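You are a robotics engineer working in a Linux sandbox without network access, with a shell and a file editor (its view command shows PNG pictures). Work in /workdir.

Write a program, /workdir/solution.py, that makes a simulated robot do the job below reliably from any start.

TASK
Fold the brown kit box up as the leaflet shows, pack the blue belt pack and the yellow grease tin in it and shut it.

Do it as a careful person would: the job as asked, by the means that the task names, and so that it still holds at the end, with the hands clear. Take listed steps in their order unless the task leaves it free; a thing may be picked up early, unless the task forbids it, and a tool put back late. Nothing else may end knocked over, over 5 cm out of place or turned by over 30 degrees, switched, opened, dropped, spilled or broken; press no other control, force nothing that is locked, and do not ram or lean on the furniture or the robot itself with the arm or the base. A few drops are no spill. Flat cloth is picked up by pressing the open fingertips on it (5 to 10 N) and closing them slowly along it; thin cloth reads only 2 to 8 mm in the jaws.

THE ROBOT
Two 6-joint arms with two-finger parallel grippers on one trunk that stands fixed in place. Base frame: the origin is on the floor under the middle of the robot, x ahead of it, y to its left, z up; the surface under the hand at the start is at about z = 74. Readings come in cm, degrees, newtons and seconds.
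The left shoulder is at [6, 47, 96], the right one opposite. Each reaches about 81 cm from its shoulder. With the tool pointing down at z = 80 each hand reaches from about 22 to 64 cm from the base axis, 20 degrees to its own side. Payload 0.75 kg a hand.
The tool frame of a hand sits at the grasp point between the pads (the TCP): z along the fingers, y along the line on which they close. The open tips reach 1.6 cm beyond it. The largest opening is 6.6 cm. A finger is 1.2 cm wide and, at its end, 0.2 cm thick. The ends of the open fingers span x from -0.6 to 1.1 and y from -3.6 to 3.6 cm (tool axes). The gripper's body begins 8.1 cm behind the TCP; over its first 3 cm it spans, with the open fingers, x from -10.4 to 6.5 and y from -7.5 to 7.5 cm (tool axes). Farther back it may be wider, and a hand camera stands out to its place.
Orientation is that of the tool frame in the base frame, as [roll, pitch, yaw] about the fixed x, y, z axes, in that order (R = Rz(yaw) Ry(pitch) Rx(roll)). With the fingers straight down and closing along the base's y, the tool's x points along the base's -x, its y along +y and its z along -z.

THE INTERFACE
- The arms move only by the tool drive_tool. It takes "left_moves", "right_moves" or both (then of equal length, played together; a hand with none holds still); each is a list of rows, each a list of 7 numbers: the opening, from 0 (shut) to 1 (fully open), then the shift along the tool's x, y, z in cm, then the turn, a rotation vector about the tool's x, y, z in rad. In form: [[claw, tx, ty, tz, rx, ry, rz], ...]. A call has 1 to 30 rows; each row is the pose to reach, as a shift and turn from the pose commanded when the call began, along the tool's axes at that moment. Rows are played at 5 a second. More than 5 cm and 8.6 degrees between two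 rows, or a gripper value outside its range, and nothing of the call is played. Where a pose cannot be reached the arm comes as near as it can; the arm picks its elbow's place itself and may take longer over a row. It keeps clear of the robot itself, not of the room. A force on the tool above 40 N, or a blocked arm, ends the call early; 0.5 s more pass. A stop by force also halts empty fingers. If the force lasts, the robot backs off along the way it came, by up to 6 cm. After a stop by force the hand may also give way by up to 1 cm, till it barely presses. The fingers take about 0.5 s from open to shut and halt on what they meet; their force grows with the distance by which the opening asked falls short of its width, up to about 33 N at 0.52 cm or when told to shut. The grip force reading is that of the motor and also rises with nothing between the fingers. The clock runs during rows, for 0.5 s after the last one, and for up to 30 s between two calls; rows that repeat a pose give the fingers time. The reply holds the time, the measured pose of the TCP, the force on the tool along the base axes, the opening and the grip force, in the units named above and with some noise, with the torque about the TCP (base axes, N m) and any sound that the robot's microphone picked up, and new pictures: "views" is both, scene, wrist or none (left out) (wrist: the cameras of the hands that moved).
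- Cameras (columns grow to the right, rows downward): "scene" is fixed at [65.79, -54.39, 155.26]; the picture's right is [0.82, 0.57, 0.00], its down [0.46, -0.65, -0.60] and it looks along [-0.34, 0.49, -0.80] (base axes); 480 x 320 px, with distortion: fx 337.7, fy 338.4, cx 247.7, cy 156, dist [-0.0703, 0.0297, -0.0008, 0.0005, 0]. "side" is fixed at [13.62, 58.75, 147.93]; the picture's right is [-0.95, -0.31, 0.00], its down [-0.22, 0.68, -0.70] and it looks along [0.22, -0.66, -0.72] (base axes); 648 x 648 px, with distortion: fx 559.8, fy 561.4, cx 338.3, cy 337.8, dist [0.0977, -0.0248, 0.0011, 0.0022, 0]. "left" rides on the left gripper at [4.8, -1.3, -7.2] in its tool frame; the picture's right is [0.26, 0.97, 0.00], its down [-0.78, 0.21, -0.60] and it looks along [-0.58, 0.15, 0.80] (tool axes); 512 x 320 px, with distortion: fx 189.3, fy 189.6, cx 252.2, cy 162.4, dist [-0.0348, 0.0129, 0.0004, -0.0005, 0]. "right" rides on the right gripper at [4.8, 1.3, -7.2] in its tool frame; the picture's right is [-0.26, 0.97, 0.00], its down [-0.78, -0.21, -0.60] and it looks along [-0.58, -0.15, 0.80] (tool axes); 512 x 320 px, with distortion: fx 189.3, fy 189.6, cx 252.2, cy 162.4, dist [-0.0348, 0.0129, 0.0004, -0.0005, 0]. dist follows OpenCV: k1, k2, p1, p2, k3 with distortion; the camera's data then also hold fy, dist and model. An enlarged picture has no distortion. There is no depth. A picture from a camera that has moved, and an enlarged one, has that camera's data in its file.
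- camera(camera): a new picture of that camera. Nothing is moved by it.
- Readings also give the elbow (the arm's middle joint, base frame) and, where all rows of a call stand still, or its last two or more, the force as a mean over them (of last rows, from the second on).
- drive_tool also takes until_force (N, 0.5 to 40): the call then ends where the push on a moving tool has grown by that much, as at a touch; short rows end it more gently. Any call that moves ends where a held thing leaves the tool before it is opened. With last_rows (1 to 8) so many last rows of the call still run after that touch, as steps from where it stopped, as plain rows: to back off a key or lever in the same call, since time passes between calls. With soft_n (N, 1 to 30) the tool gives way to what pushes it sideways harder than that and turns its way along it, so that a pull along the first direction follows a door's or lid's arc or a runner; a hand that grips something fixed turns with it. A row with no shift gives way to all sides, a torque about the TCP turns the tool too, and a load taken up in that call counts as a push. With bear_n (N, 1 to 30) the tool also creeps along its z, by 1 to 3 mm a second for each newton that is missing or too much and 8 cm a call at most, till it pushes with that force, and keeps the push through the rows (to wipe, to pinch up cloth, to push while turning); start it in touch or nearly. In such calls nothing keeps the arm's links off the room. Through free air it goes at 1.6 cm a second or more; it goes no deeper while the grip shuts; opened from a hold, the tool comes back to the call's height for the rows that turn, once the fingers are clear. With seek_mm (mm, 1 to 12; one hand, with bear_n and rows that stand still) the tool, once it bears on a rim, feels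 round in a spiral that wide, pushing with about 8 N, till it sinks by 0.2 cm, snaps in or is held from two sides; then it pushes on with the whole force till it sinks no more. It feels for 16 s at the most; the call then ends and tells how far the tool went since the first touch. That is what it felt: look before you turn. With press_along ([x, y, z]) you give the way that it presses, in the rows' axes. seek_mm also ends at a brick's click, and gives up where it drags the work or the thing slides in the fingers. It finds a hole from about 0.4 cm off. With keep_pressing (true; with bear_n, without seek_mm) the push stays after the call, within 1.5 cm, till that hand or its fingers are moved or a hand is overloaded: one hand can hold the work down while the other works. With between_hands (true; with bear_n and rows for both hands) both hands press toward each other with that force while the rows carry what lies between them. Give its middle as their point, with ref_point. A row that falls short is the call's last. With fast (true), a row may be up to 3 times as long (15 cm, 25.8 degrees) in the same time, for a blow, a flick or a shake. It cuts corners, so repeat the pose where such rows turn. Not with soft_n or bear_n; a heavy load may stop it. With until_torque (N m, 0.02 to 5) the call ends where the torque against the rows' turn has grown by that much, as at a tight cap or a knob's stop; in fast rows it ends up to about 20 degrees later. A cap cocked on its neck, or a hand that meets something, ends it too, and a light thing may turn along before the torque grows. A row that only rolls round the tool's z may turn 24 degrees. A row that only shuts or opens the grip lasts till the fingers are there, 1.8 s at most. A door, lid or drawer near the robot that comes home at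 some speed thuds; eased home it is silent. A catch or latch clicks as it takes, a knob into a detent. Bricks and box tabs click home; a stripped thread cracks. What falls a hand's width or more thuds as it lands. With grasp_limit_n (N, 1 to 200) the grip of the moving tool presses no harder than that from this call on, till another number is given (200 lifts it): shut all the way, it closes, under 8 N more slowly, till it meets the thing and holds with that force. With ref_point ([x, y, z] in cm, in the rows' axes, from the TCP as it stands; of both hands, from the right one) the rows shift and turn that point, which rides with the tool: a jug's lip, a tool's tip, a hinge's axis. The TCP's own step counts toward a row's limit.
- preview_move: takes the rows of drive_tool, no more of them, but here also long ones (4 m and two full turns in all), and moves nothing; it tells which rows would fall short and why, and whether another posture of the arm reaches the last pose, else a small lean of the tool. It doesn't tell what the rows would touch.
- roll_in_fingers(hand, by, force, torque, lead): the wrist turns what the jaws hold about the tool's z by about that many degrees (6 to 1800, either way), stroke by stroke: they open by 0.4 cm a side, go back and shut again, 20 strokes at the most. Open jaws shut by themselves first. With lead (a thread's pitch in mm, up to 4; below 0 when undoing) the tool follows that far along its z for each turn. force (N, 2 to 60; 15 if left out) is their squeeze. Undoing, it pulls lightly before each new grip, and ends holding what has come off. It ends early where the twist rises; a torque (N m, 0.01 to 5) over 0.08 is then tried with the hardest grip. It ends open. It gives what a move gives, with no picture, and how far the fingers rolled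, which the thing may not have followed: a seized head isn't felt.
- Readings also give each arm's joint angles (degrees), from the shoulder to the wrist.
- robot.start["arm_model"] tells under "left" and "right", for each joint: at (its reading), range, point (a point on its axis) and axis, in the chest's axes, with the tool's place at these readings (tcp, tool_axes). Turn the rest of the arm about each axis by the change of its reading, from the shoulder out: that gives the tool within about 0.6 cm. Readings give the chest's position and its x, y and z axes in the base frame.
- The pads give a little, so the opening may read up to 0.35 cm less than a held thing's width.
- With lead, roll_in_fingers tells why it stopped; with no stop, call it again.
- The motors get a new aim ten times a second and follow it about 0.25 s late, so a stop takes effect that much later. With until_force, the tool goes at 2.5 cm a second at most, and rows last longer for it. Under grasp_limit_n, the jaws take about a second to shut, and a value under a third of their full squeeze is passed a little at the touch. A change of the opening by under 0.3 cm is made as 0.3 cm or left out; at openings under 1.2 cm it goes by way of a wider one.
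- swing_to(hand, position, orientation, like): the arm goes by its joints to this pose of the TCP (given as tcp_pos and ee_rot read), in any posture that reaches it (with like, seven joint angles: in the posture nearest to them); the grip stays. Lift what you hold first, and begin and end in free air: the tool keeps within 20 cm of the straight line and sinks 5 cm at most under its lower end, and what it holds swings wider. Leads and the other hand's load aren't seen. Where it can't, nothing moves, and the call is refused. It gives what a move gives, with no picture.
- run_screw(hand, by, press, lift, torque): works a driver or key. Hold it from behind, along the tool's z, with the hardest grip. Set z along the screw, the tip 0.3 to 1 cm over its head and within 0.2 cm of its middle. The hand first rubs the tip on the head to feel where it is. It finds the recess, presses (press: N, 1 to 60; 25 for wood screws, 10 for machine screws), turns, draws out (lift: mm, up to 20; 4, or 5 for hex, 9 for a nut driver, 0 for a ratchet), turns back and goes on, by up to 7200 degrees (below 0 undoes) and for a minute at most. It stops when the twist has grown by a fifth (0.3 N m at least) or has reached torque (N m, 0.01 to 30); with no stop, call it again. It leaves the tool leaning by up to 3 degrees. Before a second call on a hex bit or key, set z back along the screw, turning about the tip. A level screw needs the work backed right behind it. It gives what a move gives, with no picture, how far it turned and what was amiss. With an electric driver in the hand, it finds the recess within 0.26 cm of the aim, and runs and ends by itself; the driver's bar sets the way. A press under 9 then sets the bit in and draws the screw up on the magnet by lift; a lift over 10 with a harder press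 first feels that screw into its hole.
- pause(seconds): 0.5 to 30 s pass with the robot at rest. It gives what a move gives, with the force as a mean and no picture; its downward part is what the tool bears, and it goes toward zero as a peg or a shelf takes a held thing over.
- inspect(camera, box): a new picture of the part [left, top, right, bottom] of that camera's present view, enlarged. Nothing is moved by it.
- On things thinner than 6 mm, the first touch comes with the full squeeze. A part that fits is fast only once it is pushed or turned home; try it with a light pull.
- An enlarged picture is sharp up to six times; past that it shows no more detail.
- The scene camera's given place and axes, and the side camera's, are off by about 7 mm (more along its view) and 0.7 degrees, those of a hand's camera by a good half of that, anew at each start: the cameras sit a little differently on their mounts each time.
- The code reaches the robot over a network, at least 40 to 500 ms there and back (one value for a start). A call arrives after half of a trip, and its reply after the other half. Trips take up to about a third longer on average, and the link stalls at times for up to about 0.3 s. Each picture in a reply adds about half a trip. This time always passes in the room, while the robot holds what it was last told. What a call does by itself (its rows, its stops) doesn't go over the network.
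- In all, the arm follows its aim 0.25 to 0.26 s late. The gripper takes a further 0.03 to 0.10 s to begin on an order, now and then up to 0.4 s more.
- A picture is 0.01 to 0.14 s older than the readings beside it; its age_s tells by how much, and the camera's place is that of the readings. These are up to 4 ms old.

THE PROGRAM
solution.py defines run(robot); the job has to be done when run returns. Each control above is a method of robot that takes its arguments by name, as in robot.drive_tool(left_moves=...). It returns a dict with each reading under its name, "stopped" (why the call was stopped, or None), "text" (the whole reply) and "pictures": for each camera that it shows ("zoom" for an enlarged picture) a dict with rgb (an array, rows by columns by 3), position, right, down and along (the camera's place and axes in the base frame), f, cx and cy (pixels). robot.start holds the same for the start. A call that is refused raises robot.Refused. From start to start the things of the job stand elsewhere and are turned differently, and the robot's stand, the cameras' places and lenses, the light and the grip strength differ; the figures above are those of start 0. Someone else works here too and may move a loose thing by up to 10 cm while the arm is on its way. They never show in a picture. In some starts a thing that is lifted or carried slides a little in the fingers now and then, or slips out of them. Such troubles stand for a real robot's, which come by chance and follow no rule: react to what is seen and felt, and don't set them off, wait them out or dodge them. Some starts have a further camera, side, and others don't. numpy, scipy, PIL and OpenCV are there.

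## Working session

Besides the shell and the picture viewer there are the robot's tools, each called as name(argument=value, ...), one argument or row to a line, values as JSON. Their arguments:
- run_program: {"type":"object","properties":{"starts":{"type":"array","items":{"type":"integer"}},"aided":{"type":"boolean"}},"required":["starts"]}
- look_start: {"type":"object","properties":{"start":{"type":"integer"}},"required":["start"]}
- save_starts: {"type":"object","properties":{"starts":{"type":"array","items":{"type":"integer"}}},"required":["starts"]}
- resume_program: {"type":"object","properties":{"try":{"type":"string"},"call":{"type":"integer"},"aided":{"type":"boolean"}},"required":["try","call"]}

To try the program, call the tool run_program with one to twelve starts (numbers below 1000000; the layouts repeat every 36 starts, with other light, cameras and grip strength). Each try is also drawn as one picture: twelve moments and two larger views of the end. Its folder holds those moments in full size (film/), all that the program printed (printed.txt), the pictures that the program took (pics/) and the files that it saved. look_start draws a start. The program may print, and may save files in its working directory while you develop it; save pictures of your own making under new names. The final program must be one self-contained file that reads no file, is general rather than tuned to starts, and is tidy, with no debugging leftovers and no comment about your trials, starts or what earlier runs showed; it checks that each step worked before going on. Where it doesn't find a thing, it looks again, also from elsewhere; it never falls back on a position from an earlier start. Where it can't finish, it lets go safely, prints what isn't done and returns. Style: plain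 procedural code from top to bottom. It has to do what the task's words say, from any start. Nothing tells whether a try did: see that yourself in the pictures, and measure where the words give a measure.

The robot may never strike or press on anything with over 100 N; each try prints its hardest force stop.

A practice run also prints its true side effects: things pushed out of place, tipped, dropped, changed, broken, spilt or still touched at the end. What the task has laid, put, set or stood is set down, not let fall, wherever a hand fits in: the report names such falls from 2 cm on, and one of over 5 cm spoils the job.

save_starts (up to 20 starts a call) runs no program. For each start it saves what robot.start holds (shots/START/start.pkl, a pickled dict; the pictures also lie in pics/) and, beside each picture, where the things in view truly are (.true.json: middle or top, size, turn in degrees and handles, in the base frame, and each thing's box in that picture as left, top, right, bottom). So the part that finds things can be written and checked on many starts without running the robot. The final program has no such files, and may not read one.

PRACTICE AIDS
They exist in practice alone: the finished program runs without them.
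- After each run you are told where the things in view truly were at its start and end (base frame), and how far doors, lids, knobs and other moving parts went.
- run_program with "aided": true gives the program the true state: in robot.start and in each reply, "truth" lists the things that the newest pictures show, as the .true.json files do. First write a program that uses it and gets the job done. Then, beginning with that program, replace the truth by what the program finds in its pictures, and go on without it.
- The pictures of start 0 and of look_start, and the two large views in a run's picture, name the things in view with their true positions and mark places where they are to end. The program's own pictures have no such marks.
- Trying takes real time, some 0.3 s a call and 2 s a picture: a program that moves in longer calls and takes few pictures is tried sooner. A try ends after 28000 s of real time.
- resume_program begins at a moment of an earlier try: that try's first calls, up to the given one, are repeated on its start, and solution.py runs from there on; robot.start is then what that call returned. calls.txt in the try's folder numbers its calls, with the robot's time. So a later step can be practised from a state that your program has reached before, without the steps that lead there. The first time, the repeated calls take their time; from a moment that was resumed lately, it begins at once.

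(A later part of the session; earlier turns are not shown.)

```bash
cd /workdir && cat src/f_look.py src/g_plan.py
```

```text
# ---------------------------------------------------------------- choosing where to look from

def attitudes(tilts, spins):
    """The tool's axes for fingers that lean from straight down by some angles, every way round."""
    return np.array([turn(np.radians(tilt) * rot_z(heading)[0]) @ DOWN @ rot_z(spin) for tilt in tilts
                     for heading in np.linspace(0, 2 * np.pi, 1 + tilt // 3, endpoint=False)
                     for spin in np.linspace(0, 2 * np.pi, spins, endpoint=False)])


VIEWING = attitudes((0, 14, 28), 10)


def vantages(hand, eyes):
    """For each of some places, the postures in free air that put a hand's camera there."""
    card = raised(card_points())
    for eye in eyes:
        q = inverse(hand, eye - VIEWING @ now.arm[hand].camera.at, VIEWING)
        q = q[np.isfinite(joint_cost(q))]
        q = q[free_gap(hand, q, 1, card) > 3] if len(q) else q
        if len(q):
            yield eye, q


def shown(hand, eye, q, points):
    """Which points a hand's camera would show from each of some postures."""
    other = now.arm[OTHER[hand]]
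    pixels = project(now.arm[hand].camera.cam, (points - eye) @ camera_pose(hand, q)[1])
    clear = cv2.erode(past_fingers(hand, OPENING), np.ones((15, 15)))
    return sample(clear, pixels, 0) * in_sight(eye, points, balls(OTHER[hand], other.q, other.grip))


def box_views(hand, name=None):
    """Postures for a look at the box, and how well each would tell its pose and the angle of one crease."""
    R, t = box_axes()
    postures, merits = [np.zeros((0, 6))], [np.zeros(0)]
    for eye, q in vantages(hand, grid(range(-12, 13, 6), range(-14, 29, 7), (25, 33)) @ R.T + t):
        panels, _, points, out = outline(in_box(eye), now.angles)
        seen = shown(hand, eye, q, points @ R.T + t)
        pulls = np.c_[out, (points[:, 0] * out[:, 1] - points[:, 1] * out[:, 0]) / 12]
        pulls *= (np.where(points[:, 2] < 1, 25, 12) / length(points - in_box(eye)))[:, None]
        merit = np.log(np.linalg.eigvalsh(np.einsum("vp,pi,pj->vij", seen, pulls, pulls))[:, 0] + 0.1)
        if name:
            merit += np.log(0.1 + np.minimum(seen @ (hanging_on(name, panels) & (points[:, 2] > 2)), 15))
        postures.append(q)
        merits.append(merit - 0.5 * joint_cost(q))
    return np.vstack(postures), np.concatenate(merits)


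def thing_views(hand, thing):
    """Postures for a look at a loose thing, the better the more nearly from above."""
    centre = vec(*thing.pose[:2], TABLE + 1)
    ring = centre + grid((-1, 0, 1), (-1, 0, 1), (0,)) * (thing.size / 2 + 1) @ rot_z(thing.pose[2]).T
    postures, merits = [np.zeros((0, 6))], [np.zeros(0)]
    for eye, q in vantages(hand, centre + grid(range(-18, 13, 6), range(-18, 19, 6), (21, 28))):
        postures.append(q)
        merits.append(shown(hand, eye, q, ring).sum(1) - length(eye - centre) / 5 - 0.5 * joint_cost(q))
    return np.vstack(postures), np.concatenate(merits)


def pictures_from(views, count):
    """Take pictures from the best of some postures of either hand, each time from somewhere else."""
    views = {hand: (q, merits - 0.25 * length(q - now.arm[hand].q)) for hand, (q, merits) in views.items() if len(q)}
    for _ in range(count if views else 0):
        hand = max(views, key=lambda h: views[h][1].max())
        q, merits = views[hand]
        card = raised(card_points())
        best = np.argsort(-merits)[:60]
        best = best[free_gap(hand, q[best], 1, card) > 2]
        if len(best):
            travel(hand, q[best[0]], 1, rest=3)
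            yield shoot(hand)
        merits -= 3 * np.exp(-length(q - now.arm[hand].q) / 0.5) + (len(best) == 0)


# ---------------------------------------------------------------- keeping track of the work

def free_hands():
    return [hand for hand in HANDS if not now.arm[hand].hold]


def read_box(shot, name):
    """Update the box's pose and creases from a picture, if it bears them out; one crease may be far off."""
    before = now.box, now.angles
    for far in (3, 12):
        now.box = search(shot, before[0], far)
        for _ in range(2 if name else 1):
            if name:
                now.angles = {**before[1], name: guess_angle(shot, name, before[1][name])}
            loose = [crease for crease, angle in now.angles.items() if angle > 0 and crease not in now.locked]
            fit = fit_outline(shot, now.box, (1, 1, 0.15, 0.25, 0.25, 3), loose)
            now.box = pose_of(fit)
        if fit.share > 0.7 and fit.count > 35:
            now.angles = {crease: max(0.0, angle) for crease, angle in fit.angles.items()}
            return True
        now.box, now.angles = before
    return False


def look_at_box(name=None, hands=None):
    """See where the box is and how it is folded, from more places if need be."""
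    for hands in (hands or free_hands(), HANDS):
        for hand in hands:
            let_go(hand)
        if any(read_box(shot, name) for shot in pictures_from({hand: box_views(hand, name) for hand in hands}, 3)):
            return
        for hand in HANDS:
            retire(hand)
    raise Trouble("the box can't be made out")


def look_at_thing(thing, hand):
    """See where a loose thing is: from close by, or else in a new look round."""
    def find(shots):
        for shot in shots:
            seen = spot_thing(shot, thing.name)
            if seen:
                thing.pose = seen.pose
                return True
        return False

    for _ in range(2):
        expected = thing.pose
        if not (find(pictures_from({hand: thing_views(hand, thing)}, 2)) or find(look_round(0)) or find(look_round(1))):
            raise Trouble("the %s can't be found" % thing.name)
        if length(thing.pose[:2] - expected[:2]) < 3:
            return


# ---------------------------------------------------------------- the first look round

def look_round(attempt):
    """Pictures of the whole table from high over it."""
    for hand in HANDS:
        let_go(hand)
        travel(hand, rest_joints(hand, z=107), 1)
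    for hand in HANDS[::-1]:
        s, aside = SIGN[hand], (0, 7, -7)[attempt]
        for x, y, tilt, heading, spin in ((26, 28, 0, 0, 0), (35, 27, 18, 0, -25), (30, 14, 32, 0, 0),
                                          (34, 6, 15, 40, 10), (28, 10, 0, 0, 40)):
            R = turn(np.radians(tilt) * rot_z(np.radians(s * heading - 90))[:, 0]) @ DOWN @ rot_z(np.radians(s * spin))
            travel(hand, inverse(hand, vec(x + abs(aside) / 2, -s * (y + aside), 109), R), 1, rest=3)
            yield shoot(hand)
        travel(hand, rest_joints(hand, z=107), 1)


def fit_blank(shots, pose, far):
    fits = [fit_outline(shot, search(shot, pose, far) if far else pose, (2, 2, 1.5, 3, 3, 3)) for shot in shots]
    return [fit for fit in fits if fit.share > 0.75 and fit.count > 45]


def find_blank(shots):
    """Find the flat blank anywhere in reach, and which of its ends is the lid."""
    middle, turns = vec(38, 5, 0), np.radians(np.arange(0, 360, 5))
    scores = sum(maximum_filter(score, (3, 5, 5), mode=("wrap", "nearest", "nearest")) + 0.2 * score
                 for score in (matches(shot, middle, turns, 26) for shot in shots))
    first = best_match(scores, middle, turns)
    second = best_match(scores * (np.cos(middle[2] + turns - first[2]) < -0.9)[:, None, None], middle, turns)
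    now.box, fits = max(((pose, fit_blank(shots, pose, 6)) for pose in (first, second)),
                        key=lambda found: sum(fit.count for fit in found[1]))
    return fits


def calibrate(fits):
    """Find the joints' offsets, the cameras' true places and the blank's pose that agree with all pictures."""
    seen = []
    for fit in fits:
        eye, axes = viewpoint(fit.shot)
        lever = np.eye(6)
        lever[:3, 3:] = np.radians(np.cross((eye - fit.origin) @ fit.axes, np.eye(3)).T)
        spread = np.linalg.inv(fit.information) + lever @ np.diag(np.repeat((0.05, 0.15), 3) ** 2) @ lever.T
        seen.append((fit.shot, (fit.origin - eye) @ axes, axes.T @ fit.axes, np.linalg.inv(np.linalg.cholesky(spread))))
    doubt = np.tile(np.r_[np.radians(np.full(6, 2)), 0.25, 0.25, 0.7, np.radians(np.full(3, 0.4))], 2)

    def misses(x):
        R, t = box_axes(now.box + x[24:])
        errors = dict(zip(HANDS, (x[:24] * doubt).reshape(2, 12)))
        rows = [x[:24]]
        for shot, origin, blank, weight in seen:
            eye, axes = camera_pose(shot.hand, shot.q + errors[shot.hand][:6], errors[shot.hand][6:])
            rows.append(weight @ np.r_[(eye + axes @ origin - t) @ R, np.degrees(rotvec_of(R.T @ axes @ blank))])
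        return np.concatenate(rows)

    x = least_squares(misses, least_squares(misses, np.zeros(27)).x, loss="soft_l1", f_scale=2).x
    now.box = now.box + x[24:]
    for hand, error in zip(HANDS, (x[:24] * doubt).reshape(2, 12)):
        arm = now.arm[hand]
        arm.q = arm.q + error[:6] - arm.offset
        arm.offset, arm.camera.error = error[:6], error[6:]


def close_pictures(hand, taken):
    """Pictures of the blank from postures that differ as much as can be."""
    q, merits = box_views(hand)
    q = q[merits > merits.max() - 1.3] if len(q) else q
    chosen = [shot.q for shot in taken if shot.hand == hand] + [now.arm[hand].q]
    for _ in range(6 if len(q) else 0):
        chosen.append(q[cdist(q * (2, 2, 2, 1, 1.5, 0.7), np.array(chosen) * (2, 2, 2, 1, 1.5, 0.7)).min(1).argmax()])
    left, shots = chosen[-6:], []
    while left:
        travel(hand, left.pop(np.argmin(length(np.array(left) - now.arm[hand].q))), 1, rest=3)
        shots.append(shoot(hand))
    retire(hand)
    return shots


def survey():
    """Find the blank, the leaflet, the table's edge and the two things, and calibrate the arms on the blank."""
    for attempt in range(3):
        shots = list(look_round(attempt))
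        fits = find_blank(shots)
        if {fit.shot.hand for fit in fits} != set(HANDS):
            continue
        calibrate(fits)
        now.leaflet = find_leaflet(shots, 2.5)
        for hand in HANDS:
            shots += close_pictures(hand, shots)
        calibrate(fit_blank(shots, now.box, 3))
        fits = fit_blank(shots, now.box, 0)
        if len(fits) < 12 or max(length(fit.origin - box_axes()[1]) for fit in fits) > 1.5:
            continue
        calibrate(fits)
        now.leaflet = None
        sightings = [[seen for seen in (spot_thing(shot, name) for shot in shots) if seen] for name in SIZES]
        if all(sightings):
            now.things = [min(seen, key=lambda thing: thing.slant) for seen in sightings]
            now.leaflet = find_leaflet(shots, 0.6)
            now.edge = find_table_edge(shots)
            return
    raise Trouble("the blank and the things to pack can't be made out")

# ---------------------------------------------------------------- finding room for both hands

HOLD_FORCE = 18
HOLDING = attitudes((0, 15, 30, 43), 8)


def stop(tip, R, grip, side=0, push=(0, 0, 0), bends=None):
    """A place for a fingertip, with the tool's axes and a force to exert, all in the box frame.
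    The stops that tell how the card is bent at that moment are the ones checked for room."""
    return SimpleNamespace(tip=vec(*tip), R=R, grip=grip, side=side, push=vec(*push), bends=bends)


def in_world(s):
    R, t = box_axes()
    tcp = s.tip - s.R @ (TIP + vec(0, s.side * s.grip * OPENING / 2, 0))
    return t + R @ tcp, R @ s.R, s.grip, R @ s.push


def tip_drop(R):
    """How far a fingertip's lowest corner lies under its middle."""
    return 0.62 * abs(R[2, 0]) + 0.1 * abs(R[2, 1]) + 0.04


def bundle(ways, cards):
    """Ways (cost, stops) as arrays, with what it costs each hand to pass the card at each checked stop."""
    keys = [[s for s in stops if s.bends is not None] for _, stops in ways]
    tip, R, grip, side, push = (np.array([[getattr(s, field) for s in stops] for stops in keys])
                                for field in ("tip", "R", "grip", "side", "push"))
    tcp = tip - R @ TIP - R[..., 1] * (side * grip * OPENING / 2)[..., None]
    costs = {}
    for hand in HANDS:
        centres = hand_balls(hand, tcp, R, grip)
        gaps = [card_gap(centres[:, k], *trees) for k, trees in enumerate(cards)]
        costs[hand] = vec(*(cost for cost, _ in ways)) + tightness(np.min(gaps, 0), 2)
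    return SimpleNamespace(stops=[stops for _, stops in ways], costs=costs, tip=tip, tcp=tcp, R=R, grip=grip, push=push)


def holds_on(places, force=HOLD_FORCE):
    """Ways in which shut fingers may press on the card; staying where a hand presses already is the cheapest."""
    ways = [(0.5 * np.arccos(-R[2, 2]), [stop((x, y, CARD + tip_drop(R)), R, 0, 0, -force * UP, {})])
            for x, y in places for R in HOLDING]
    held = [now.arm[hand].hold for hand in HANDS if now.arm[hand].hold]
    return ways + [(-0.5, [s]) for s in held if length(places - s.tip[:2]).min() < 1]


def make_job(name, ways, holds, state):
    """A piece of work for one hand while the other holds the card, with the creases as in state."""
    bends = [s.bends for s in ways[0][1] if s.bends is not None]
    points = [card_points({**state, **bent}) for bent in bends]
    cards = [(raised(all_of_it), raised(card_points({**state, **bent}, bent))) for all_of_it, bent in zip(points, bends)]
    around = [(raised(np.vstack(points)),)] * sum(s.bends is not None for s in holds[0][1])
    return SimpleNamespace(name=name, work=bundle(ways, cards), hold=bundle(holds, around), card=np.vstack(points)[::3])


def table_gap(points):
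    return points @ now.edge.normal - now.edge.distance


def rate(hand, ways, pose, things, limit=np.inf):
    """The ways that a hand can take with the box at a pose, cheapest first: index, cost and the balls swept."""
    R, t = box_axes(pose)
    index = np.flatnonzero(ways.costs[hand] < limit)
    q = inverse(hand, ways.tcp[index] @ R.T + t, R @ ways.R[index])
    cost = ways.costs[hand][index] + joint_cost(q).max(1)
    keep = (cost < limit) & (np.abs(np.diff(q, axis=1)).max((1, 2), initial=0) < 1.5)
    index, q, cost = index[keep], q[keep], cost[keep]
    swept, tips = balls(hand, q, ways.grip[index]), ways.tip[index] @ R.T + t
    cost += tightness(room_gap(swept, things).min(1), 2)
    cost += np.where(tips[..., 2] < TABLE + 1, tightness(table_gap(tips) + 1, 3), 0).max(1)
    order = np.argsort(cost)[:np.sum(cost < limit)]
    index, q = index[order], q[order]
    pushing = np.argmax(length(ways.push[0]))  # the robot keeps clear of itself where its arms are told to be
    told = q[:, pushing] + joint_torques(hand, q[:, pushing], ways.push[index, pushing] @ R.T) / STIFFNESS
    return index, cost[order], np.concatenate([swept[order], balls(hand, told, ways.grip[index, pushing])[:, None]], 1)


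def card_room(points, pose):
    """The cost of having card at these points of the box frame, for the leaflet and the plate."""
    R, t = box_axes(pose)
    points = points @ R.T + t
    under_plate = np.hypot(np.maximum(points[:, 0] - PLATE[0], 0), np.maximum(PLATE[1] - 2.5 - points[:, 2], 0))
    return 0.5 * tightness(min(leaflet_gap(points).min() + 0.5, under_plate.min() - 1), 2.5)


def choose(job, pose, things, limit=np.inf):
    """The best hand and way for a job, and the best hold for the other hand."""
    best = SimpleNamespace(job=job, cost=limit, hand=None)
    base = card_room(job.card, pose)
    for hand in HANDS:
        works = rate(hand, job.work, pose, things, best.cost - base)
        if len(works[0]) == 0:
            continue
        holds, costs, held = rate(OTHER[hand], job.hold, pose, things, best.cost - base - works[1][0])
        holds, costs, held = holds[:400], costs[:400], held[:400]
        for i, cost, swept in list(zip(*works))[:12]:
            levers = job.work.tip[i] - job.hold.tip[holds, :1]
            total = base + cost + costs + np.abs(np.cross(levers, job.work.push[i])[..., 2]).max(1, initial=0) / 50
            near = np.flatnonzero(total < best.cost)
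            if len(near):
                total = total[near] + tightness(arm_gap(held[near], swept).min(1) - 1.5, 3)
                if total.min() < best.cost:
                    best = SimpleNamespace(job=job, cost=total.min(), hand=hand, stops=job.work.stops[i], swept=swept,
                                           holds=job.hold.stops[holds[near[total.argmin()]]])
    return best


def approach(hand, s, above=1.5):
    p, R, grip, _ = in_world(s)
    q = inverse(hand, p + UP * above, R)
    if np.isnan(q).any():
        raise Trouble("the %s hand can't reach" % hand)
    travel(hand, q, grip)


def follow(hand, stops, pace=0.8, **options):
    play({hand: line(hand, [in_world(s) for s in stops], pace)}, **options)


def bearing(hand, push=(0, 0, 0)):
    """Rows for the holding hand to bear down, and to push sideways as well."""
    arm = now.arm[hand]
    return line(hand, [(*forward(hand, arm.q), arm.grip, way(*(arm.hold.push + push)))])


def touch_down(hand, s):
    """Set the fingers lightly on a place; tell whether they came to rest at its height."""
    approach(hand, s)
    follow(hand, [stop(s.tip, s.R, 0, 0, -2 * UP)], 0.6)
    now.arm[hand].hold = s
    return abs(tip_at(hand)[2] - s.tip[2]) < 0.55


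def take_hold(plan):
    """Have the other hand hold the card for a plan; tell whether it does so where it should."""
    holder, s = OTHER[plan.hand], plan.holds[0]
    if now.arm[holder].hold is s:
        return True
    let_go(holder)
    retire(plan.hand)
    landed = touch_down(holder, s)
    if landed:
        play({holder: bearing(holder)})
    else:
        retire(holder)
    before = world(*s.tip)
    look_at_box()
    return landed and now.arm[holder].hold is s and length(world(*s.tip) - before) < 1
```

```bash
cd /workdir && cat src/i_fold.py src/j_lid.py dev/devlib.py dev/x1.py dev/t21.py
```

```text
# ---------------------------------------------------------------- raising walls, wings and the flap

PRISE_FORCE = 12
FLOOR_PLACES = grid((-6, -3, 0, 3, 6), (-5.5, -2, 2, 5.5))
LID_PLACES = grid((-6, -3, 0, 3, 6), (16.5, 19.5, 22.5, 25))
SKEWS = (0, 12, -12, 24, -24, 36, -36, 46, -46)
FOLDS = {"side": (163, 80), "wing": (166, 84), "flap": (130, 62), "top": (120, 35)}  # how far to bend; least rest


def kind(name):
    return name if isinstance(name, str) else name[0]


def along_edge(out, skew, side, lean):
    """Axes for a hand whose fingers close across an edge, with the finger on one side outermost:
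    tilted along the edge by skew, and outward by lean."""
    skew, lean = np.radians([skew, lean])
    down = -np.sin(lean) * out - np.cos(lean) * UP
    return frame(np.cos(skew) * down + np.sin(skew) * vec(-out[1], out[0], 0),
                 side * (np.cos(lean) * out - np.sin(lean) * UP))


def spoke(out, angle):
    return out * np.cos(np.radians(angle)) + UP * np.sin(np.radians(angle))


def hinge(name):
    """The foot of a crease's middle, the way out from it, and how far out the edge lies that it is lifted by."""
    panel = PANELS["inner" if name == "top" else name]
    return panel.pivot * (1, 1, 0), panel.out, ((panel.outline - panel.pivot[:2]) @ panel.out[:2]).max()


def prise_stops(name, shift, R, side, run_up=0.8):
    """The outer finger comes down on the table and slides against a flat panel's edge."""
    root, out, width = hinge(name)
    root = root + shift * PANELS[name].axis + UP * tip_drop(R)
    return [stop(root + out * (width + run_up) + 0.3 * UP, R, 1, side, bends={}),
            stop(root + out * (width + 0.8), R, 1, side, -2.5 * UP),
            stop(root + out * width, R, 1, side, -6 * out - 2 * UP),
            stop(root + width * spoke(out, 20), R, 1, side, -PRISE_FORCE * out, {name: 20}),
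            stop(root + width * spoke(out, 60), R, 1, side, bends={name: 60})]


def crease_stops(name, shift, R, side):
    """The outer finger gets under a lifted panel and turns it well past upright, since card springs back."""
    def at(radius, angle, rise, push=(0, 0, 0), bends=None):
        return stop(root + radius * spoke(out, angle) + UP * rise, R, 1, side, push, bends)

    (root, out, width), most = hinge(name), FOLDS[kind(name)][0]
    root = root + shift * PANELS[name].axis + UP * tip_drop(R)
    stops = [at(width + 0.9, 0, 0.35)]
    stops += [at(width, a, -1.4, -3 * out, {name: a} if a == 90 else None) for a in range(20, 91, 14)]
    stops += [at(width - 1.6, a, 0.6 * np.sin(np.radians(a - 90)), a / 30 * spoke(out, a + 90),
                 {name: a} if a == most else None) for a in np.linspace(90, most, 6)[1:]]
    return stops + [at(width, most - 25, 0.6), at(width, min(115, most - 25), 2.2, bends={name: 90})]


def panel_job(name, state):
    out = PANELS[name].out
    shifts = {"wing": -out[0] * vec(1, 3), "top": (0,)}.get(kind(name), (0, -3, 3))
    ways = [(abs(skew) / 90 + abs(shift) / 15 + (lean > 7) * 0.15 + (second != 10) * 0.2,
             prise_stops(name, shift, along_edge(out, skew, side, lean), side)
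             + crease_stops(name, shift, along_edge(out, skew, side, second), side))
            for shift, skew, side, (lean, second) in product(shifts, SKEWS, (1, -1), ((7, 10), (7, 0), (14, 10), (14, 22)))]
    places = LID_PLACES if "lid" in chain(name) else FLOOR_PLACES
    return make_job(name, ways, holds_on(places), state)


def prise_once(hand, name, stops, top):
    """Press a fingertip against a panel's edge and lift it by friction; tell how high it got."""
    (_, out, width), R, side, holder = hinge(name), stops[0].R, stops[0].side, OTHER[hand]

    def at(angle, facing, lift):
        press = PRISE_FORCE * np.interp(facing, (45, 75), (1, 0.3))
        return stop(root + width * spoke(out, angle), R, 1, side,
                    lift * spoke(out, facing + 90) - press * spoke(out, 0.9 * facing))

    follow(hand, stops[:3], 0.5)
    root, angle, arc = tip_at(hand, side) - width * out, 0, None
    arc = [at(0, 0, -1)] + [at(a, a, a / 4) for a in (4, 8, 12)]
    for _ in range(9):
        counter = 0.5 * PRISE_FORCE * out * np.cos(np.radians(angle))
        play({hand: line(hand, [in_world(s) for s in arc], 0.6), holder: bearing(holder, counter)}, rest=0)
        here = tip_at(hand, side)
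        along, high = (here - root) @ out, here[2] - root[2]
        if np.hypot(along, high) < width - 1:
            break
        angle = np.degrees(np.arctan2(high, along))
        if angle > top - 4:
            break
        arc = [at(min(angle + ahead, top), angle + 0.7 * ahead, 3.5) for ahead in (5, 10, 15)]
    clear = stops[0].tip + 0.2 * out + UP * (high + 0.3)
    back = [in_world(stop(p, R, 1, side)) for p in (here + 0.3 * (clear - here), clear)]
    play({hand: line(hand, back), holder: bearing(holder)}, rest=0)
    return angle


def prise(hand, name, stops, top):
    approach(hand, stops[0], 1.2)
    return any(prise_once(hand, name, stops, top) > 0.65 * top for _ in range(3))


def push_home(hand, s, rounds):
    """Push on, harder or softer, till the finger has got to a stop."""
    arm, ahead = now.arm[hand], unit(s.push)
    for _ in range(rounds):
        short = (s.tip - tip_at(hand, s.side)) @ ahead
        play({hand: [step(arm.q, arm.grip, arm.push + np.clip(3 * short, -2, 3) * way(*ahead))]}, rest=1)


def raise_panel(plan):
    """Lift a panel and crease it; tell whether it stands as it should."""
    hand, name, least = plan.hand, plan.job.name, FOLDS[kind(plan.job.name)][1]
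    lifting, creasing = plan.stops[:5], plan.stops[5:]
    if now.angles[name] > 14:
        approach(hand, creasing[0])
    if now.angles[name] > 14 or prise(hand, name, lifting, 72 if name == "top" else 56):
        follow(hand, creasing[:-2], 0.7)
        push_home(hand, creasing[-3], 4)
        follow(hand, creasing[-2:], rest=0)
        now.angles[name] = least + 6
    look_at_box(name)
    return now.angles[name] >= least


# ---------------------------------------------------------------- turning the ears in

def ear_stops(name, state, lean, side):
    """Take an ear between the pads and turn it round its crease. Past square the jaws are eased to a fork,
    so that the hand needn't turn all the way and may lean."""
    def radial(angle):
        return vec(-s * np.sin(np.radians(angle)), end * np.cos(np.radians(angle)), 0)

    def at(angle, width, rise=0, push=0, bends=None):
        heading = np.clip(angle, 10, 125)
        across = radial(heading + 90)
        tilt = np.radians(lean * np.clip((angle - 100) / 40, 0, 1))
        R = frame(np.sin(tilt) * across - np.cos(tilt) * UP, -side * across)
        tip = vec(9.15 * s, 7.32 * end, 2.9 + rise) + 3.9 * radial(angle) + 0.6 * radial(heading)
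        if angle > 100:
            return stop(tip - across * CARD / 2, R, width / OPENING, side, push * radial(angle + 90), bends)
        return stop(tip, R, width / OPENING, 0, push * across, bends)

    (_, s, end), first = name, state[name]
    stops = [at(first, 4, 3.5, bends={}), at(first, 4, bends={name: first}), at(max(first, 10), 0)]
    stops += [at(max(a, first), 0, 0, 1.5, {name: a} if a in (50, 100) else None) for a in (25, 50, 75, 100)]
    stops += [at(115, 1.4, 0, 1.5), at(132, 1.4, 0, 2), at(150, 1.4, 0, 2.5, {name: 150, ("side", s): 90})]
    return stops + [at(120, 1.4), at(92, 1.4), at(92, 0),
                    at(92, 0, -0.6), at(90, 2, -0.6), at(90, 2, 3.5, bends={name: 90})]


def ear_job(name, state):
    ways = [(lean / 40, ear_stops(name, state, lean, side)) for lean, side in product((0, 14), (1, -1))]
    return make_job(name, ways, holds_on(FLOOR_PLACES), state)


def turn_ear(plan):
    """Turn an ear in; tell whether the pads felt it both before and after."""
    hand, name, stops = plan.hand, plan.job.name, plan.stops
    approach(hand, stops[0], 0.1)
    follow(hand, stops[:3], rest=3)
    felt = jaws(hand) > 0.08
    if felt:
        follow(hand, stops[3:10], 0.7)
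        push_home(hand, stops[9], 3)
        follow(hand, stops[10:13], 0.7, rest=3)
        felt = jaws(hand) > 0.08
        follow(hand, stops[13:], rest=0)
        now.angles[name] = 83 if felt else 50
    else:
        follow(hand, stops[1::-1], rest=0)
    look_at_box(None if felt else name)
    return felt


# ---------------------------------------------------------------- the front wall and its roll

def roll_stops(skew, side):
    """Push the front wall up, turn the inner wall over the ears with one finger, squeeze, and press on top."""
    def at(y, z, lean, width, push=(0, 0), bends=None):
        R = along_edge(vec(0, -1, 0), skew, side, lean)
        return stop((0, y, z + tip_drop(R)), R, width / OPENING, -side, (0, *push),
                    bends and dict(zip(("front", "top", "inner"), bends)))

    return [at(-15.5, 1.0, 28, 0, bends=(30, 50, 3)), at(-12.5, 1.2, 28, 0), at(-10.8, 2.6, 28, 0, (3, 1)),
            at(-9.0, 3.8, 28, 0, (4, 1)), at(-8.0, 5.4, 28, 0, (5, 0), (90, 25, 3)), at(-8.0, 6.8, 28, 0, (4, 0)),
            at(-7.0, 7.8, 25, 5.4, (3, 0)), at(-5.4, 8.0, 25, 5.4, (2, -1)), at(-3.9, 7.2, 25, 5.4, (2, -2)),
            at(-3.2, 5.8, 25, 5.2, (3, -3), (90, 70, 20)), at(-3.5, 4.0, 14, 4.5, (2, -3)),
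            at(-4.3, 2.6, 0, 3.5, (0, -2)), at(-5.0, 2.0, 0, 2.9), at(-5.0, 0.6, 0, 2.9, (0, -2)),
            at(-6.3, 0.6, 0, 1.6, (0, -2)), at(-6.9, 0.6, 0, 0.9, (-2, -2), (90, 90, 90)), at(-7.3, 0.6, 0, 0, (-2, -2)),
            at(-6.3, 0.6, 0, 2.2), at(-6.3, 6.5, 0, 2.2), at(-7.0, 6.5, 0, 0), at(-7.0, 5.7, 0, 0, (0, -5)),
            at(-7.0, 5.7, 0, 0, (0, -28)), at(-7.0, 5.7, 0, 0), at(-7.0, 8.0, 0, 0, bends=(90, 90, 90))]


def front_job(name, state):
    ways = [(abs(skew) / 60 + (lean > 7) * 0.15,
             prise_stops(name, 0, along_edge(PANELS[name].out, skew, side, lean), side, 5) + roll_stops(skew, side))
            for skew, side, lean in product(SKEWS[:5], (1, -1), (7, 14))]
    return make_job(name, ways, holds_on(FLOOR_PLACES), state)


def lock_front(plan):
    """Raise the front wall and roll the inner wall in; tell whether both tabs clicked home."""
    hand, lifting, rolling = plan.hand, plan.stops[:5], plan.stops[5:]
    now.clicks = 0
    if now.angles["front"] > 20:
        approach(hand, rolling[0], 0.1)
    if now.angles["front"] > 20 or prise(hand, "front", lifting, 72):
        for first, last, rest in ((0, 6, 0), (6, 10, 1), (10, 14, 2), (14, 17, 2), (17, 22, 2), (22, 24, 0)):
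            follow(hand, rolling[first:last], 0.7, rest=rest)
        now.angles.update(front=55, top=55, inner=45)
    if now.clicks >= 2:
        now.locked = [name for name in PANELS if kind(name) in ("front", "top", "inner", "side")]
        now.locked += [("ear", s, -1) for s in (1, -1)]
        now.angles.update(dict.fromkeys(now.locked, 90))
    look_at_box(None if now.locked else "front")
    return bool(now.locked)

# ---------------------------------------------------------------- shutting the lid

BACK = vec(0, 1, 0)
LID_REACH = 19.75  # from the back wall's foot to the flap's fold, when flat


def under_lid(R, back, lid, depth, force=1.0, checked=False):
    """Shut fingers behind the lid, some way down from the flap's fold. While the lid is flatter than
    the fingers lean, it is their side that carries the fold."""
    A, t = placements({**now.angles, "back": back, "lid": lid})["lid"]
    if back + lid < 63:
        tip = A @ vec(0, 27.36, 0) + t + 0.3 * BACK + depth * turn(vec(np.radians(21), 0, 0)) @ R[:, 2]
    else:
        tip = A @ vec(0, 27.36 - depth, -0.25) + t
    return stop(tip, R, 0, 0, force * spoke(BACK, back + lid + 90), {"back": back, "lid": lid} if checked else None)


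def lid_stops(skew, side):
    """The lid is lifted by the flap's fold till it stays up a little; then the fingers get under it and swing it."""
    R, under = along_edge(BACK, skew, side, 20), along_edge(BACK, skew, side, 48)
    root = vec(0, 7.65, tip_drop(R))
    stops = [stop(root + BACK * (LID_REACH + 1.8) + 0.3 * UP, R, 1, side, bends={"flap": 90}),
             stop(root + BACK * (LID_REACH + 0.8), R, 1, side, -2.5 * UP),
             stop(root + BACK * LID_REACH, R, 1, side, -5 * BACK - 2 * UP)]
    stops += [stop(root + LID_REACH * spoke(BACK, a), R, 1, side, bends={"back": a}) for a in (35, 70)]
    stops += [stop((0, 31, 2), under, 0, bends={"back": 20}), under_lid(under, 14, 0, 4.2, 0)]
    swing = ((22, 2), (30, 5), (42, 7), (54, 8), (66, 9), (78, 10), (90, 11), (90, 24), (90, 36), (90, 48), (90, 58))
    stops += [under_lid(under, back, lid, np.interp(back, (22, 90), (4.2, 3.6)), 1, lid in (8, 24, 58)) for back, lid in swing]
    return stops + [under_lid(under, 90, lid, 3.6, 2, lid == 78) for lid in (66, 70, 74, 78, 90)]


def guide_stops(skew, side, lean):
    """The other hand holds the box by its front wall, then steers the flap in behind that wall."""
    R = along_edge(-BACK, skew, side, lean)
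    path = [(-7.6, 5.9, 0), (-9, 7, 0), (-9, 8.8, 0), (-5.6, 8.8, 3), (-6, 7.9, 3), (-6.2, 7.2, 3), (-6.4, 6.6, 3),
            (-6.5, 6.3, 3), (-9, 7, 0)]
    return ([stop((0, -7.4, 5.6 + tip_drop(R)), R, 0, 0, (0, 6, -HOLD_FORCE), {})]
            + [stop((0, y, z), R, 0, 0, (0, push, 0), {} if y == -5.6 else None) for y, z, push in path])


def lid_job(name, state):
    ways = [(abs(skew) / 40, lid_stops(skew, side)) for skew, side in product(SKEWS[:5], (1, -1))]
    holds = [(abs(skew) / 60 + (lean > 30) * 0.2, guide_stops(skew, side, lean))
             for skew, side, lean in product(SKEWS[:7], (1, -1), (30, 40))]
    job = make_job(name, ways, holds, state)
    job.hold.costs = dict.fromkeys(HANDS, vec(*(cost for cost, _ in holds)))  # these fingers are meant to touch
    return job

import pickle, time, os
np.set_printoptions(precision=2, suppress=True, linewidth=220)
def log(*a):
    with open('log.txt','a') as f: print('%5.0f'%now.reading.get('time',0),*a,file=f)
TR={}
KEY={'left side':('side',-1),'right side':('side',1),'left front ear':('ear',-1,-1),'right front ear':('ear',1,-1),'left back ear':('ear',-1,1),'right back ear':('ear',1,1),'front wall':'front','wall top':'top','inner wall':'inner','back wall':'back','lid':'lid','left lid wing':('wing',-1),'right lid wing':('wing',1),'lid flap':'flap'}
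SH={'left side':'LS','right side':'RS','left front ear':'LF','right front ear':'RF','left back ear':'LB','right back ear':'RB','front wall':'FW','wall top':'WT','inner wall':'IW','back wall':'BW','lid':'LID','left lid wing':'LW','right lid wing':'RW','lid flap':'FL'}
def upd(r=None):
    r=r or now.reading
    for t in r.get('truth') or []: TR[t['name'].replace('brown kit box ','')]=t
def angs():
    upd(); return ' '.join(f"{s}={TR[n]['now']:.0f}" for n,s in SH.items() if n in TR and abs(TR[n]['now'])>0.9)
def mine():
    return ' '.join(f"{s}={now.angles[KEY[n]]:.0f}" for n,s in SH.items() if now.angles[KEY[n]]>0.9)
def deg(p): return vec(p[0],p[1],np.degrees(p[2]))
def tbox():
    upd(); b=TR.get('brown kit box'); return b and (b['centre'][:2],b['yaw'],b['tilt'])
def hook(name,before=None,after=None):
    f=globals()[name]
    def g(*a,**k):
        if before: before(*a,**k)
        r=f(*a,**k)
        if after: after(r,*a,**k)
        return r
    globals()[name]=g
SHOTS=[]
def _develop(r,hand,cam): SHOTS.append((hand,cam,{h:now.arm[h].q.copy() for h in HANDS},{h:now.arm[h].grip for h in HANDS},now.box.copy(),dict(now.angles),{h:(now.arm[h].offset,now.arm[h].camera.error) for h in HANDS})); r.n=len(SHOTS)-1
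hook('develop',after=_develop)
def _cal(r,fits): log('cal',len(fits),'box',deg(now.box),tbox(),*[(np.degrees(now.arm[h].offset).round(1),now.arm[h].camera.error[:3]) for h in HANDS],'spread',np.std([f.origin for f in fits],0))
hook('calibrate',after=_cal)
def dump():
    pickle.dump((SHOTS,TR),open('data.pkl','wb'))
def run(robot):
    now.robot=robot; now.reading=robot.start; now.clicks=0; now.locked=()
    now.arm={h:SimpleNamespace(offset=np.zeros(6),hold=None) for h in HANDS}
    now.angles={n:0.0 for n in PANELS}; now.things=[]; now.leaflet=None; now.box=vec(40,0,0)
    for h in HANDS: note_camera(h,robot.start['pictures'][h]); take_over(h)
    try:
        survey(); upd()
        log([(t.name,deg(t.pose),t.slant) for t in now.things],[(TR[n]['centre'],TR[n]['yaw']) for n in ('blue belt pack','yellow grease tin') if n in TR])
        log(now.leaflet.foot,np.degrees(np.arctan2(now.leaflet.axes[1,0],now.leaflet.axes[0,0])),now.leaflet.merit,now.edge,time.process_time())
        for h in HANDS:
            for s in pictures_from({h:box_views(h)},2): log(h,read_box(s,None),deg(now.box))
            retire(h)
    finally: dump()
exec(open('dev/vis.py').read())
fake(25); now.edge=SimpleNamespace(normal=vec(1,0,0),distance=0)
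st={n:0.0 for n in PANELS}; jobs=[]; t0=time.time()
def add(f,names,val):
    for n in names: jobs.append(f(n,dict(st)))
    for n in names: st[n]=val
add(panel_job,[('side',-1),('side',1)],86); add(ear_job,[('ear',s,e) for e in(-1,1) for s in(-1,1)],83); add(panel_job,['top'],51); add(front_job,['front'],90)
st.update(top=90,inner=90)
add(panel_job,[('wing',-1),('wing',1)],90); add(panel_job,['flap'],75); now.angles=dict(st); add(lid_job,['lid'],90)
print(time.time()-t0,[(j.name,[int(np.isfinite(b.costs['left']).sum()) for b in (j.work,j.hold)]) for j in jobs])
for yaw in map(float,sys.argv[1:]):
    print('yaw',yaw,' | '.join(f'{str(j.name):14s}'[:14].replace("'",'').ljust(8) for j in jobs)); t0=time.time()
    for x in range(48,29,-3):
        print(x,' | '.join(''.join('.' if c>=4 else str(max(0,int(c*2.5))) for c in [choose(j,vec(x,y,np.radians(yaw)),[],4).cost for y in range(16,-17,-4)]) for j in jobs))
    print(time.time()-t0)
```

```bash
cd /workdir && cat old/src1/f_shift.py dev/lidlib.py dev/e24.py; cat dev/vis.py dev/mont.py
```

```text
# ---------------------------------------------------------------- sliding the box

DRAG_FORCE = 11


def drag(goal):
    """Both hands press on the card and slide it toward a pose."""
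    start = now.box.copy()
    ys = [-5, 0, 5, 10.3, 16, 21, 25] + [-10.3, -16] * (now.angles["front"] < 5)
    places = [(x, y, 0) for x in (-5, 0, 5) for y in ys]
    poses = [start + k * (goal - start) for k in (0, 0.5, 1)]
    options = {}
    trees = card_trees()
    for hand in HANDS:
        options[hand] = []
        for s, cost in hold_stops(hand, places):
            costs, swept = [], []
            for pose in poses:
                now.box = pose
                more, b = rate(hand, [s], [[trees if pose is poses[0] else card_trees_far]], 0)
                costs.append(more); swept.append(b)
                if not np.isfinite(more):
                    break
            now.box = start
            if np.isfinite(max(costs)):
                options[hand].append((cost + max(costs), s, swept))
        options[hand] = sorted(options[hand], key=lambda o: o[0])[:120]
    best = np.inf, None, None
    for (ca, a, sa), (cb, b, sb) in product(options["left"], options["right"]):
        cost = ca + cb + 25 / (np.linalg.norm(a.tip - b.tip) + 0.1)
        if cost < best[0]:
            cost += tightness(min(gap_between(u, v) for u, v in zip(sa, sb)) - 1.5, 3)
            best = min(best, (cost, a, b), key=lambda o: o[0])
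    if not np.isfinite(best[0]):
        raise Trouble("no drag")
    holds = dict(zip(HANDS, best[1:]))
    log('drag',best[0],best[1].tip,best[2].tip)
    for hand in HANDS:
        let_go(hand)
    for hand in HANDS:
        retire(hand)
    for hand in HANDS:
        approach(hand, holds[hand], rest=0)
        follow(hand, [holds[hand]], 0.5, rest=0)
        now.arm[hand].hold = holds[hand]
    paths = {}
    far = max(np.linalg.norm((box_axes(goal)[0] - box_axes(start)[0]) @ s.tip + vec(*(goal - start)[:2], 0)) for s in holds.values())
    for hand, s in holds.items():
        poses = []
        for k in np.linspace(0, 1, int(far / 0.6) + 2):
            now.box = start + k * (goal - start)
            poses.append(in_world(s))
        slide = unit(poses[-1][0] - poses[0][0] + 1e-6)
        paths[hand] = line(hand, [(*poses[0][:3], -DRAG_FORCE * UP)]
                           + [(p, R, 0, DRAG_FORCE * (0.45 * slide - UP)) for p, R, _, _ in poses], 0.9)
    play(paths, rest=2)
    for hand in HANDS:
        let_go(hand)


card_trees_far = [cKDTree([[0, 0, -99]])] * 2


def heard(): return [l for l in now.reading['text'].split('\n') if 'hear' in l]
def lid_point(b,l,rho,out=0.15):
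    A,t=placements({**now.angles,'back':b,'lid':l})['lid']
    return A@vec(0,12.96+rho,0.15-out)+t
def lidangs(): return angs().split('IW')[-1]
def hold_front():
    out=vec(0,-1,0)
    R=along_edge(out,0,1,30)
    if inverse('right',*in_world(stop((0,-7.4,5.7),R,0))[:2])[5]**2>3: R=along_edge(out,0,-1,30)
    s=stop((0,-7.4,5.6+tip_drop(R)),R,0)
    approach('right',s); follow('right',[s],.5); play({'right':bearing('right',(0,6,0))}); now.arm['right'].hold=s
    return R
def lift1(lean=20):
    out=vec(0,1,0); hand='left'
    side=min((1,-1),key=lambda k: joint_cost(inverse(hand,*in_world(stop((0,28,0),along_edge(out,12,-k,14),1,k))[:2])))
    R=along_edge(out,0,-side,lean); root=vec(0,7.65,tip_drop(R)); W=19.75
    st=[stop(root+out*(W+1.8)+.3*UP,R,1,side),stop(root+out*(W+.8),R,1,side,-2.5*UP),stop(root+out*W,R,1,side,-5*out-2*UP)]
    approach(hand,st[0],1.2); follow(hand,st,.5); root=in_box(tip_at(hand,side))-W*out
    for angles in ([0],[1,2,3,5],[8,12,16],[20,25,30],[36,42,48],[54,60,66,70]):
        follow(hand,[stop(root+W*spoke(out,a),R,1,side,-np.interp(a,(8,30,60),(8,4,1.5))*spoke(out,a)+(min(a/2,1.3)-(a==0))*spoke(out,a+90)) for a in angles],.8,rest=0)
        upd(); d=in_box(tip_at(hand,side))-root; log('lift',angles[-1],d,round(np.linalg.norm(d)-W,2),lidangs(),TR['brown kit box']['centre'],TR['brown kit box']['tilt'])
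    follow(hand,[stop(root+W*spoke(out,a),R,1,side,-2*spoke(out,a)) for a in (66,60,54,48,42,36,30,25,20)],.8,rest=0); upd(); log(lidangs())
    p=root+(W+1)*spoke(out,17)
    follow(hand,[stop(p,R,1,side),stop(p+(0,1,7),R,1,side)],.8); upd(); log(lidangs()); sync()
    return side
def lift2(side,RH,last=62):
    out=vec(0,1,0); hand='left'
    lean=48; R=along_edge(out,0,-side,lean); face=along_edge(out,0,-side,lean-21)[:,2]
    def at(b,l,d,f=1.0):
        th=b+l
        if th<90-lean+21: p=lid_point(b,l,14.4,.15)+d*face+(0,.3,0)
        else: p=lid_point(b,l,14.4-d,.4)
        return stop(p,R,0,0,f*spoke(out,b+l+90))
    s0=at(14,0,4.2,f=0)
    follow(hand,[stop((0,32,13),R,0),stop((0,31,2),R,0),s0],1.2); upd(); log(s0.tip,lidangs())
    st=[at(22,2,4.2),at(30,5,4.1),at(42,7,4),at(54,8,3.9),at(66,9,3.8),at(78,10,3.7),at(90,11,3.6),at(90,24,3.6),at(90,36,3.6),at(90,48,3.6),at(90,56,3.6),at(90,last,3.6)]
    for i,s in enumerate(st):
        follow(hand,[s],1,rest=0); upd(); log(i,in_box(tip_at(hand))-s.tip,angs(),TR['brown kit box']['centre'],TR['brown kit box']['tilt'],heard())
    log('MARK',now.reading['time'])
    return at,R
def tuck(at,R,RH):
    hand='left'
    follow('right',[stop((0,-7.6,5.9),RH,0),stop((0,-9,7.0),RH,0),stop((0,-9,8.8),RH,0),stop((0,-5.6,8.8),RH,0,0,(0,3,0))],.5); upd(); log('guide',angs(),TR['brown kit box']['centre'])
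    now.robot.inspect(camera='right',box=[0,0,512,320])
    for l,y,z in ((66,-6.0,7.9),(70,-6.2,7.2),(74,-6.4,6.6),(78,-6.5,6.3)):
        play({hand:line(hand,[in_world(at(90,l,3.6,2))],.5),'right':line('right',[in_world(stop((0,y,z),RH,0,0,(0,3,0)))],.5)}); upd(); log(l,angs(),TR['brown kit box']['centre'],heard())
    now.robot.inspect(camera='right',box=[0,0,512,320])
    follow('right',[stop((0,-9,7),RH,0)]); now.arm['right'].hold=None; retire('right')
    for f in (2,4,8,14):
        follow(hand,[at(90,90,3.6,f=f)]); upd(); log(f,angs(),in_box(tip_at(hand)),heard())
    follow(hand,[stop(lid_point(90,90,11,3),R,0)],.3); upd(); log(f,angs(),heard())
    retire(hand); zoom('scene',world(0,0,5),14); ang('end')
    now.reading=now.robot.pause(seconds=10); ang('end')
INIT={'left side':89,'right side':89,'left front ear':90,'right front ear':90,'left back ear':84,'right back ear':85,'wall top':90,'inner wall':90,'front wall':90,'left lid wing':89,'right lid wing':93,'lid flap':101}
def heard(): return [l for l in now.reading['text'].split('\n') if 'hear' in l]
def pack(name,target):
    th=now.things.pop(name); c=in_box(th.centre); yaw=th.yaw-now.box[2]
    trees=card_trees(); best=(np.inf,)
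    rnd=th.size[0]<6
    for hand in HANDS:
      for h0 in (np.radians(np.arange(0,360,30)) if rnd else (yaw,yaw+np.pi)):
        for h1 in np.radians(np.arange(0,360,30) if rnd else (target[2],target[2]+180)):
          for skew in (0,15,-15,30,-30):
            def at(p,h,z,w):
                R=along_edge(rot_z(h)[:,1],skew,1,0)
                return stop(vec(p[0],p[1],z+tip_drop(R))+R[:,2]*(1,1,0)*0.9,R,w/OPENING,bends={})
            st=[at(c,h0,7,6.6),at(c,h0,.3,6.6),at(target,h1,7,4.8),at(target,h1,.6,5.8)]
            cost=rate(hand,st,[[trees]]*4,0)[0]+abs(skew)/60
            if cost<best[0]: best=cost,hand,st
    cost,hand,st=best; log('pack',name,cost,hand,st[0].R[:,2])
    approach(hand,st[0],0.1); follow(hand,st[1:2],1.0)
    p,R,_,_=in_world(st[1]); play({hand:line(hand,[(p,R,0)])},rest=3); log('w',now.reading[hand+'_gripper_width'])
    for s in st: s.grip=0
    follow(hand,[st[0],st[2],st[3]],1.2,carrying=True)
    st[3].grip=st[2].grip=5.8/OPENING
    follow(hand,[st[3],st[2]],1.0); retire(hand); sync(); log(in_box(now.things[name].centre))
def lid_point(b,l,rho,out=0.15):
    A,t=placements({**now.angles,'back':b,'lid':l})['lid']
    return A@vec(0,12.96+rho,0.15-out)+t
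def exp():
    pack('blue belt pack',(-3.2,0.5,90)); pack('yellow grease tin',(3.8,0.5,0))
    log('MARK',now.reading['time'])
    out=vec(0,-1,0)
    R=along_edge(out,0,1,30)
    if inverse('right',*in_world(stop((0,-7.4,5.7),R,0))[:2])[5]**2>3: R=along_edge(out,0,-1,30)
    s=stop((0,-7.4,5.6+tip_drop(R)),R,0)
    approach('right',s); follow('right',[s],.5); play({'right':bearing('right',(0,6,0))}); now.arm['right'].hold=s
    log('hold',in_box(tip_at('right')))
    out=vec(0,1,0); hand='left'
    side=min((1,-1),key=lambda k: joint_cost(inverse(hand,*in_world(stop((0,28,0),along_edge(out,12,-k,14),1,k))[:2])))
    R=along_edge(out,0,-side,14); root=vec(0,7.65,tip_drop(R)); W=19.75
    st=[stop(root+out*(W+.8)+.3*UP,R,1,side),stop(root+out*(W+.8),R,1,side,-2.5*UP),stop(root+out*W,R,1,side,-5*out-2*UP)]
    approach(hand,st[0],1.2); follow(hand,st,.5); root=in_box(tip_at(hand,side))-W*out
    for angles in ([0],[1,2,3,5],[8,12,16],[20,25,30],[36,42,48],[54,60,66,72]):
        follow(hand,[stop(root+W*spoke(out,a),R,1,side,-np.interp(a,(8,30,60),(8,4,1.5))*spoke(out,a)+(min(a/2,1.3)-(a==0))*spoke(out,a+90)) for a in angles],.8,rest=0)
        upd(); d=in_box(tip_at(hand,side))-root; log('lift',angles[-1],d,round(np.linalg.norm(d)-W,2),angs().split('IW')[1],TR['brown kit box']['centre'],TR['brown kit box']['tilt'])
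    follow(hand,[stop(root+W*spoke(out,55),R,1,side),stop(root+(W+3)*spoke(out,35),R,1,side)],1); sync(); log('MARK',now.reading['time'],angs().split('IW')[1])
    zoom('scene',world(0,8,5),18)
    R=along_edge(out,0,-side,38)
    st=[stop((0,27,9),R,0),stop((0,22,4.5),R,0)]+[stop(lid_point(b,l,8,.35),R,0,0,2*spoke(out,b+l+90)+(0,-1.5*(b==90),0)) for b,l in((25,5),(40,10),(55,10),(70,10),(82,12),(90,18),(90,30),(90,40),(90,50),(90,60),(90,70),(90,78),(90,84),(90,90))]
    for i,s in enumerate(st):
        follow(hand,[s],1,rest=0); upd(); log(i,s.tip,in_box(tip_at(hand))-s.tip,angs().split('IW')[1],TR['brown kit box']['centre'],TR['brown kit box']['tilt'],heard())
        if i in (10,12): zoom('scene',world(0,0,5),14)
    let_go('right'); retire('right')
    for f in (6,12,20):
        follow(hand,[stop(lid_point(90,90,8,.35),R,0,0,-f*UP)]); upd(); log(f,angs().split('IW')[1],heard())
    follow(hand,[stop(lid_point(90,90,8,3),R,0)]); upd(); log(f,angs().split('IW')[1],heard())
    retire(hand); zoom('scene',world(0,0,5),14); ang('end')
    now.reading=now.robot.pause(seconds=10); ang('end')
import pickle,glob,sys,time
for f in sorted(glob.glob('src/[a-y]_*.py')): exec(open(f).read())
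np.set_printoptions(precision=2,suppress=True,linewidth=200)
def fake(s):
    now.reading=pickle.load(open(f'shots/{s}/start.pkl','rb'))
    now.arm={h:SimpleNamespace(offset=np.zeros(6),hold=None,grip=1,q=read_joints(h),push=np.zeros(3)) for h in HANDS}
    now.angles={n:0.0 for n in PANELS}; now.things=[]; now.leaflet=None; now.box=vec(40,0,0)
    for h in HANDS: note_camera(h,now.reading['pictures'][h])
def draw(shot,fit=None,pose=None,angles=None):
    im=np.clip(shot.rgb-8,0,255).astype(np.uint8); im[shot.clear==0]=im[shot.clear==0]//2+np.uint8([0,0,70])
    im=cv2.resize(im,None,fx=2,fy=2)
    R,t=(fit.axes,fit.origin) if fit else box_axes(pose)
    eye=viewpoint(shot)[0]
    _,_,P,_=outline((eye-t)@R,fit.angles if fit else angles or now.angles)
    for u in pixels_of(shot,P@R.T+t):
        if np.abs(u).max()<2000: cv2.circle(im,(int(2*u[0]+1),int(2*u[1]+1)),1,(255,0,0),-1)
    return im
def sheet(ims,cols=3,w=512,name='v/a.png'):
    ims=[cv2.resize(i,(w,w*i.shape[0]//i.shape[1]),interpolation=cv2.INTER_AREA) for i in ims]
    ims+=[0*ims[0]]*(-len(ims)%cols)
    cv2.imwrite(name,np.vstack([np.hstack(ims[i:i+cols]) for i in range(0,len(ims),cols)])[...,::-1])
def load(run):
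    import os
    S,TR=pickle.load(open(glob.glob(f'runs/{run}/data.pkl')[0],'rb')); s=int(run.split('start')[1])
    fake(s%36)
    return S,TR
def redo(x,cal=False):
    hand,cam,qs,grips,box,angles,cals=x
    for h in HANDS:
        now.arm[h].q=qs[h]; now.arm[h].grip=grips[h]
        if cal: now.arm[h].offset,now.arm[h].camera.error=cals[h]
    if cal: now.box=box.copy(); now.angles=dict(angles)
    return develop(hand,cam)
import sys,glob,cv2,numpy as np,os
# mont.py run pattern cols width [from to]
run=sys.argv[1]
if run=='last': run=sorted(glob.glob('runs/*'))[-1]
else: run=glob.glob(f'runs/{run}*')[0]
fs=sorted(glob.glob(f'{run}/{sys.argv[2]}')); n=int(sys.argv[3]); W=int(sys.argv[4])
if len(sys.argv)>5: fs=fs[int(sys.argv[5]):int(sys.argv[6])]
ims=[]
H=None
for f in fs:
    im=cv2.imread(f); H=H or int(W*im.shape[0]/im.shape[1]); k=min(W/im.shape[1],H/im.shape[0])
    im=cv2.resize(im,None,fx=k,fy=k,interpolation=cv2.INTER_AREA)[:H,:W]; o=np.zeros((H,W,3),np.uint8); o[:im.shape[0],:im.shape[1]]=im
    o=(255*(o/255)**0.75).astype(np.uint8)
    cv2.putText(o,os.path.basename(f)[:-4],(3,14),0,0.5,(0,255,255),1); ims.append(o)
while len(ims)%n: ims.append(ims[0]*0)
cv2.imwrite('v/a.png',np.vstack([np.hstack(ims[i:i+n]) for i in range(0,len(ims),n)]))
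```

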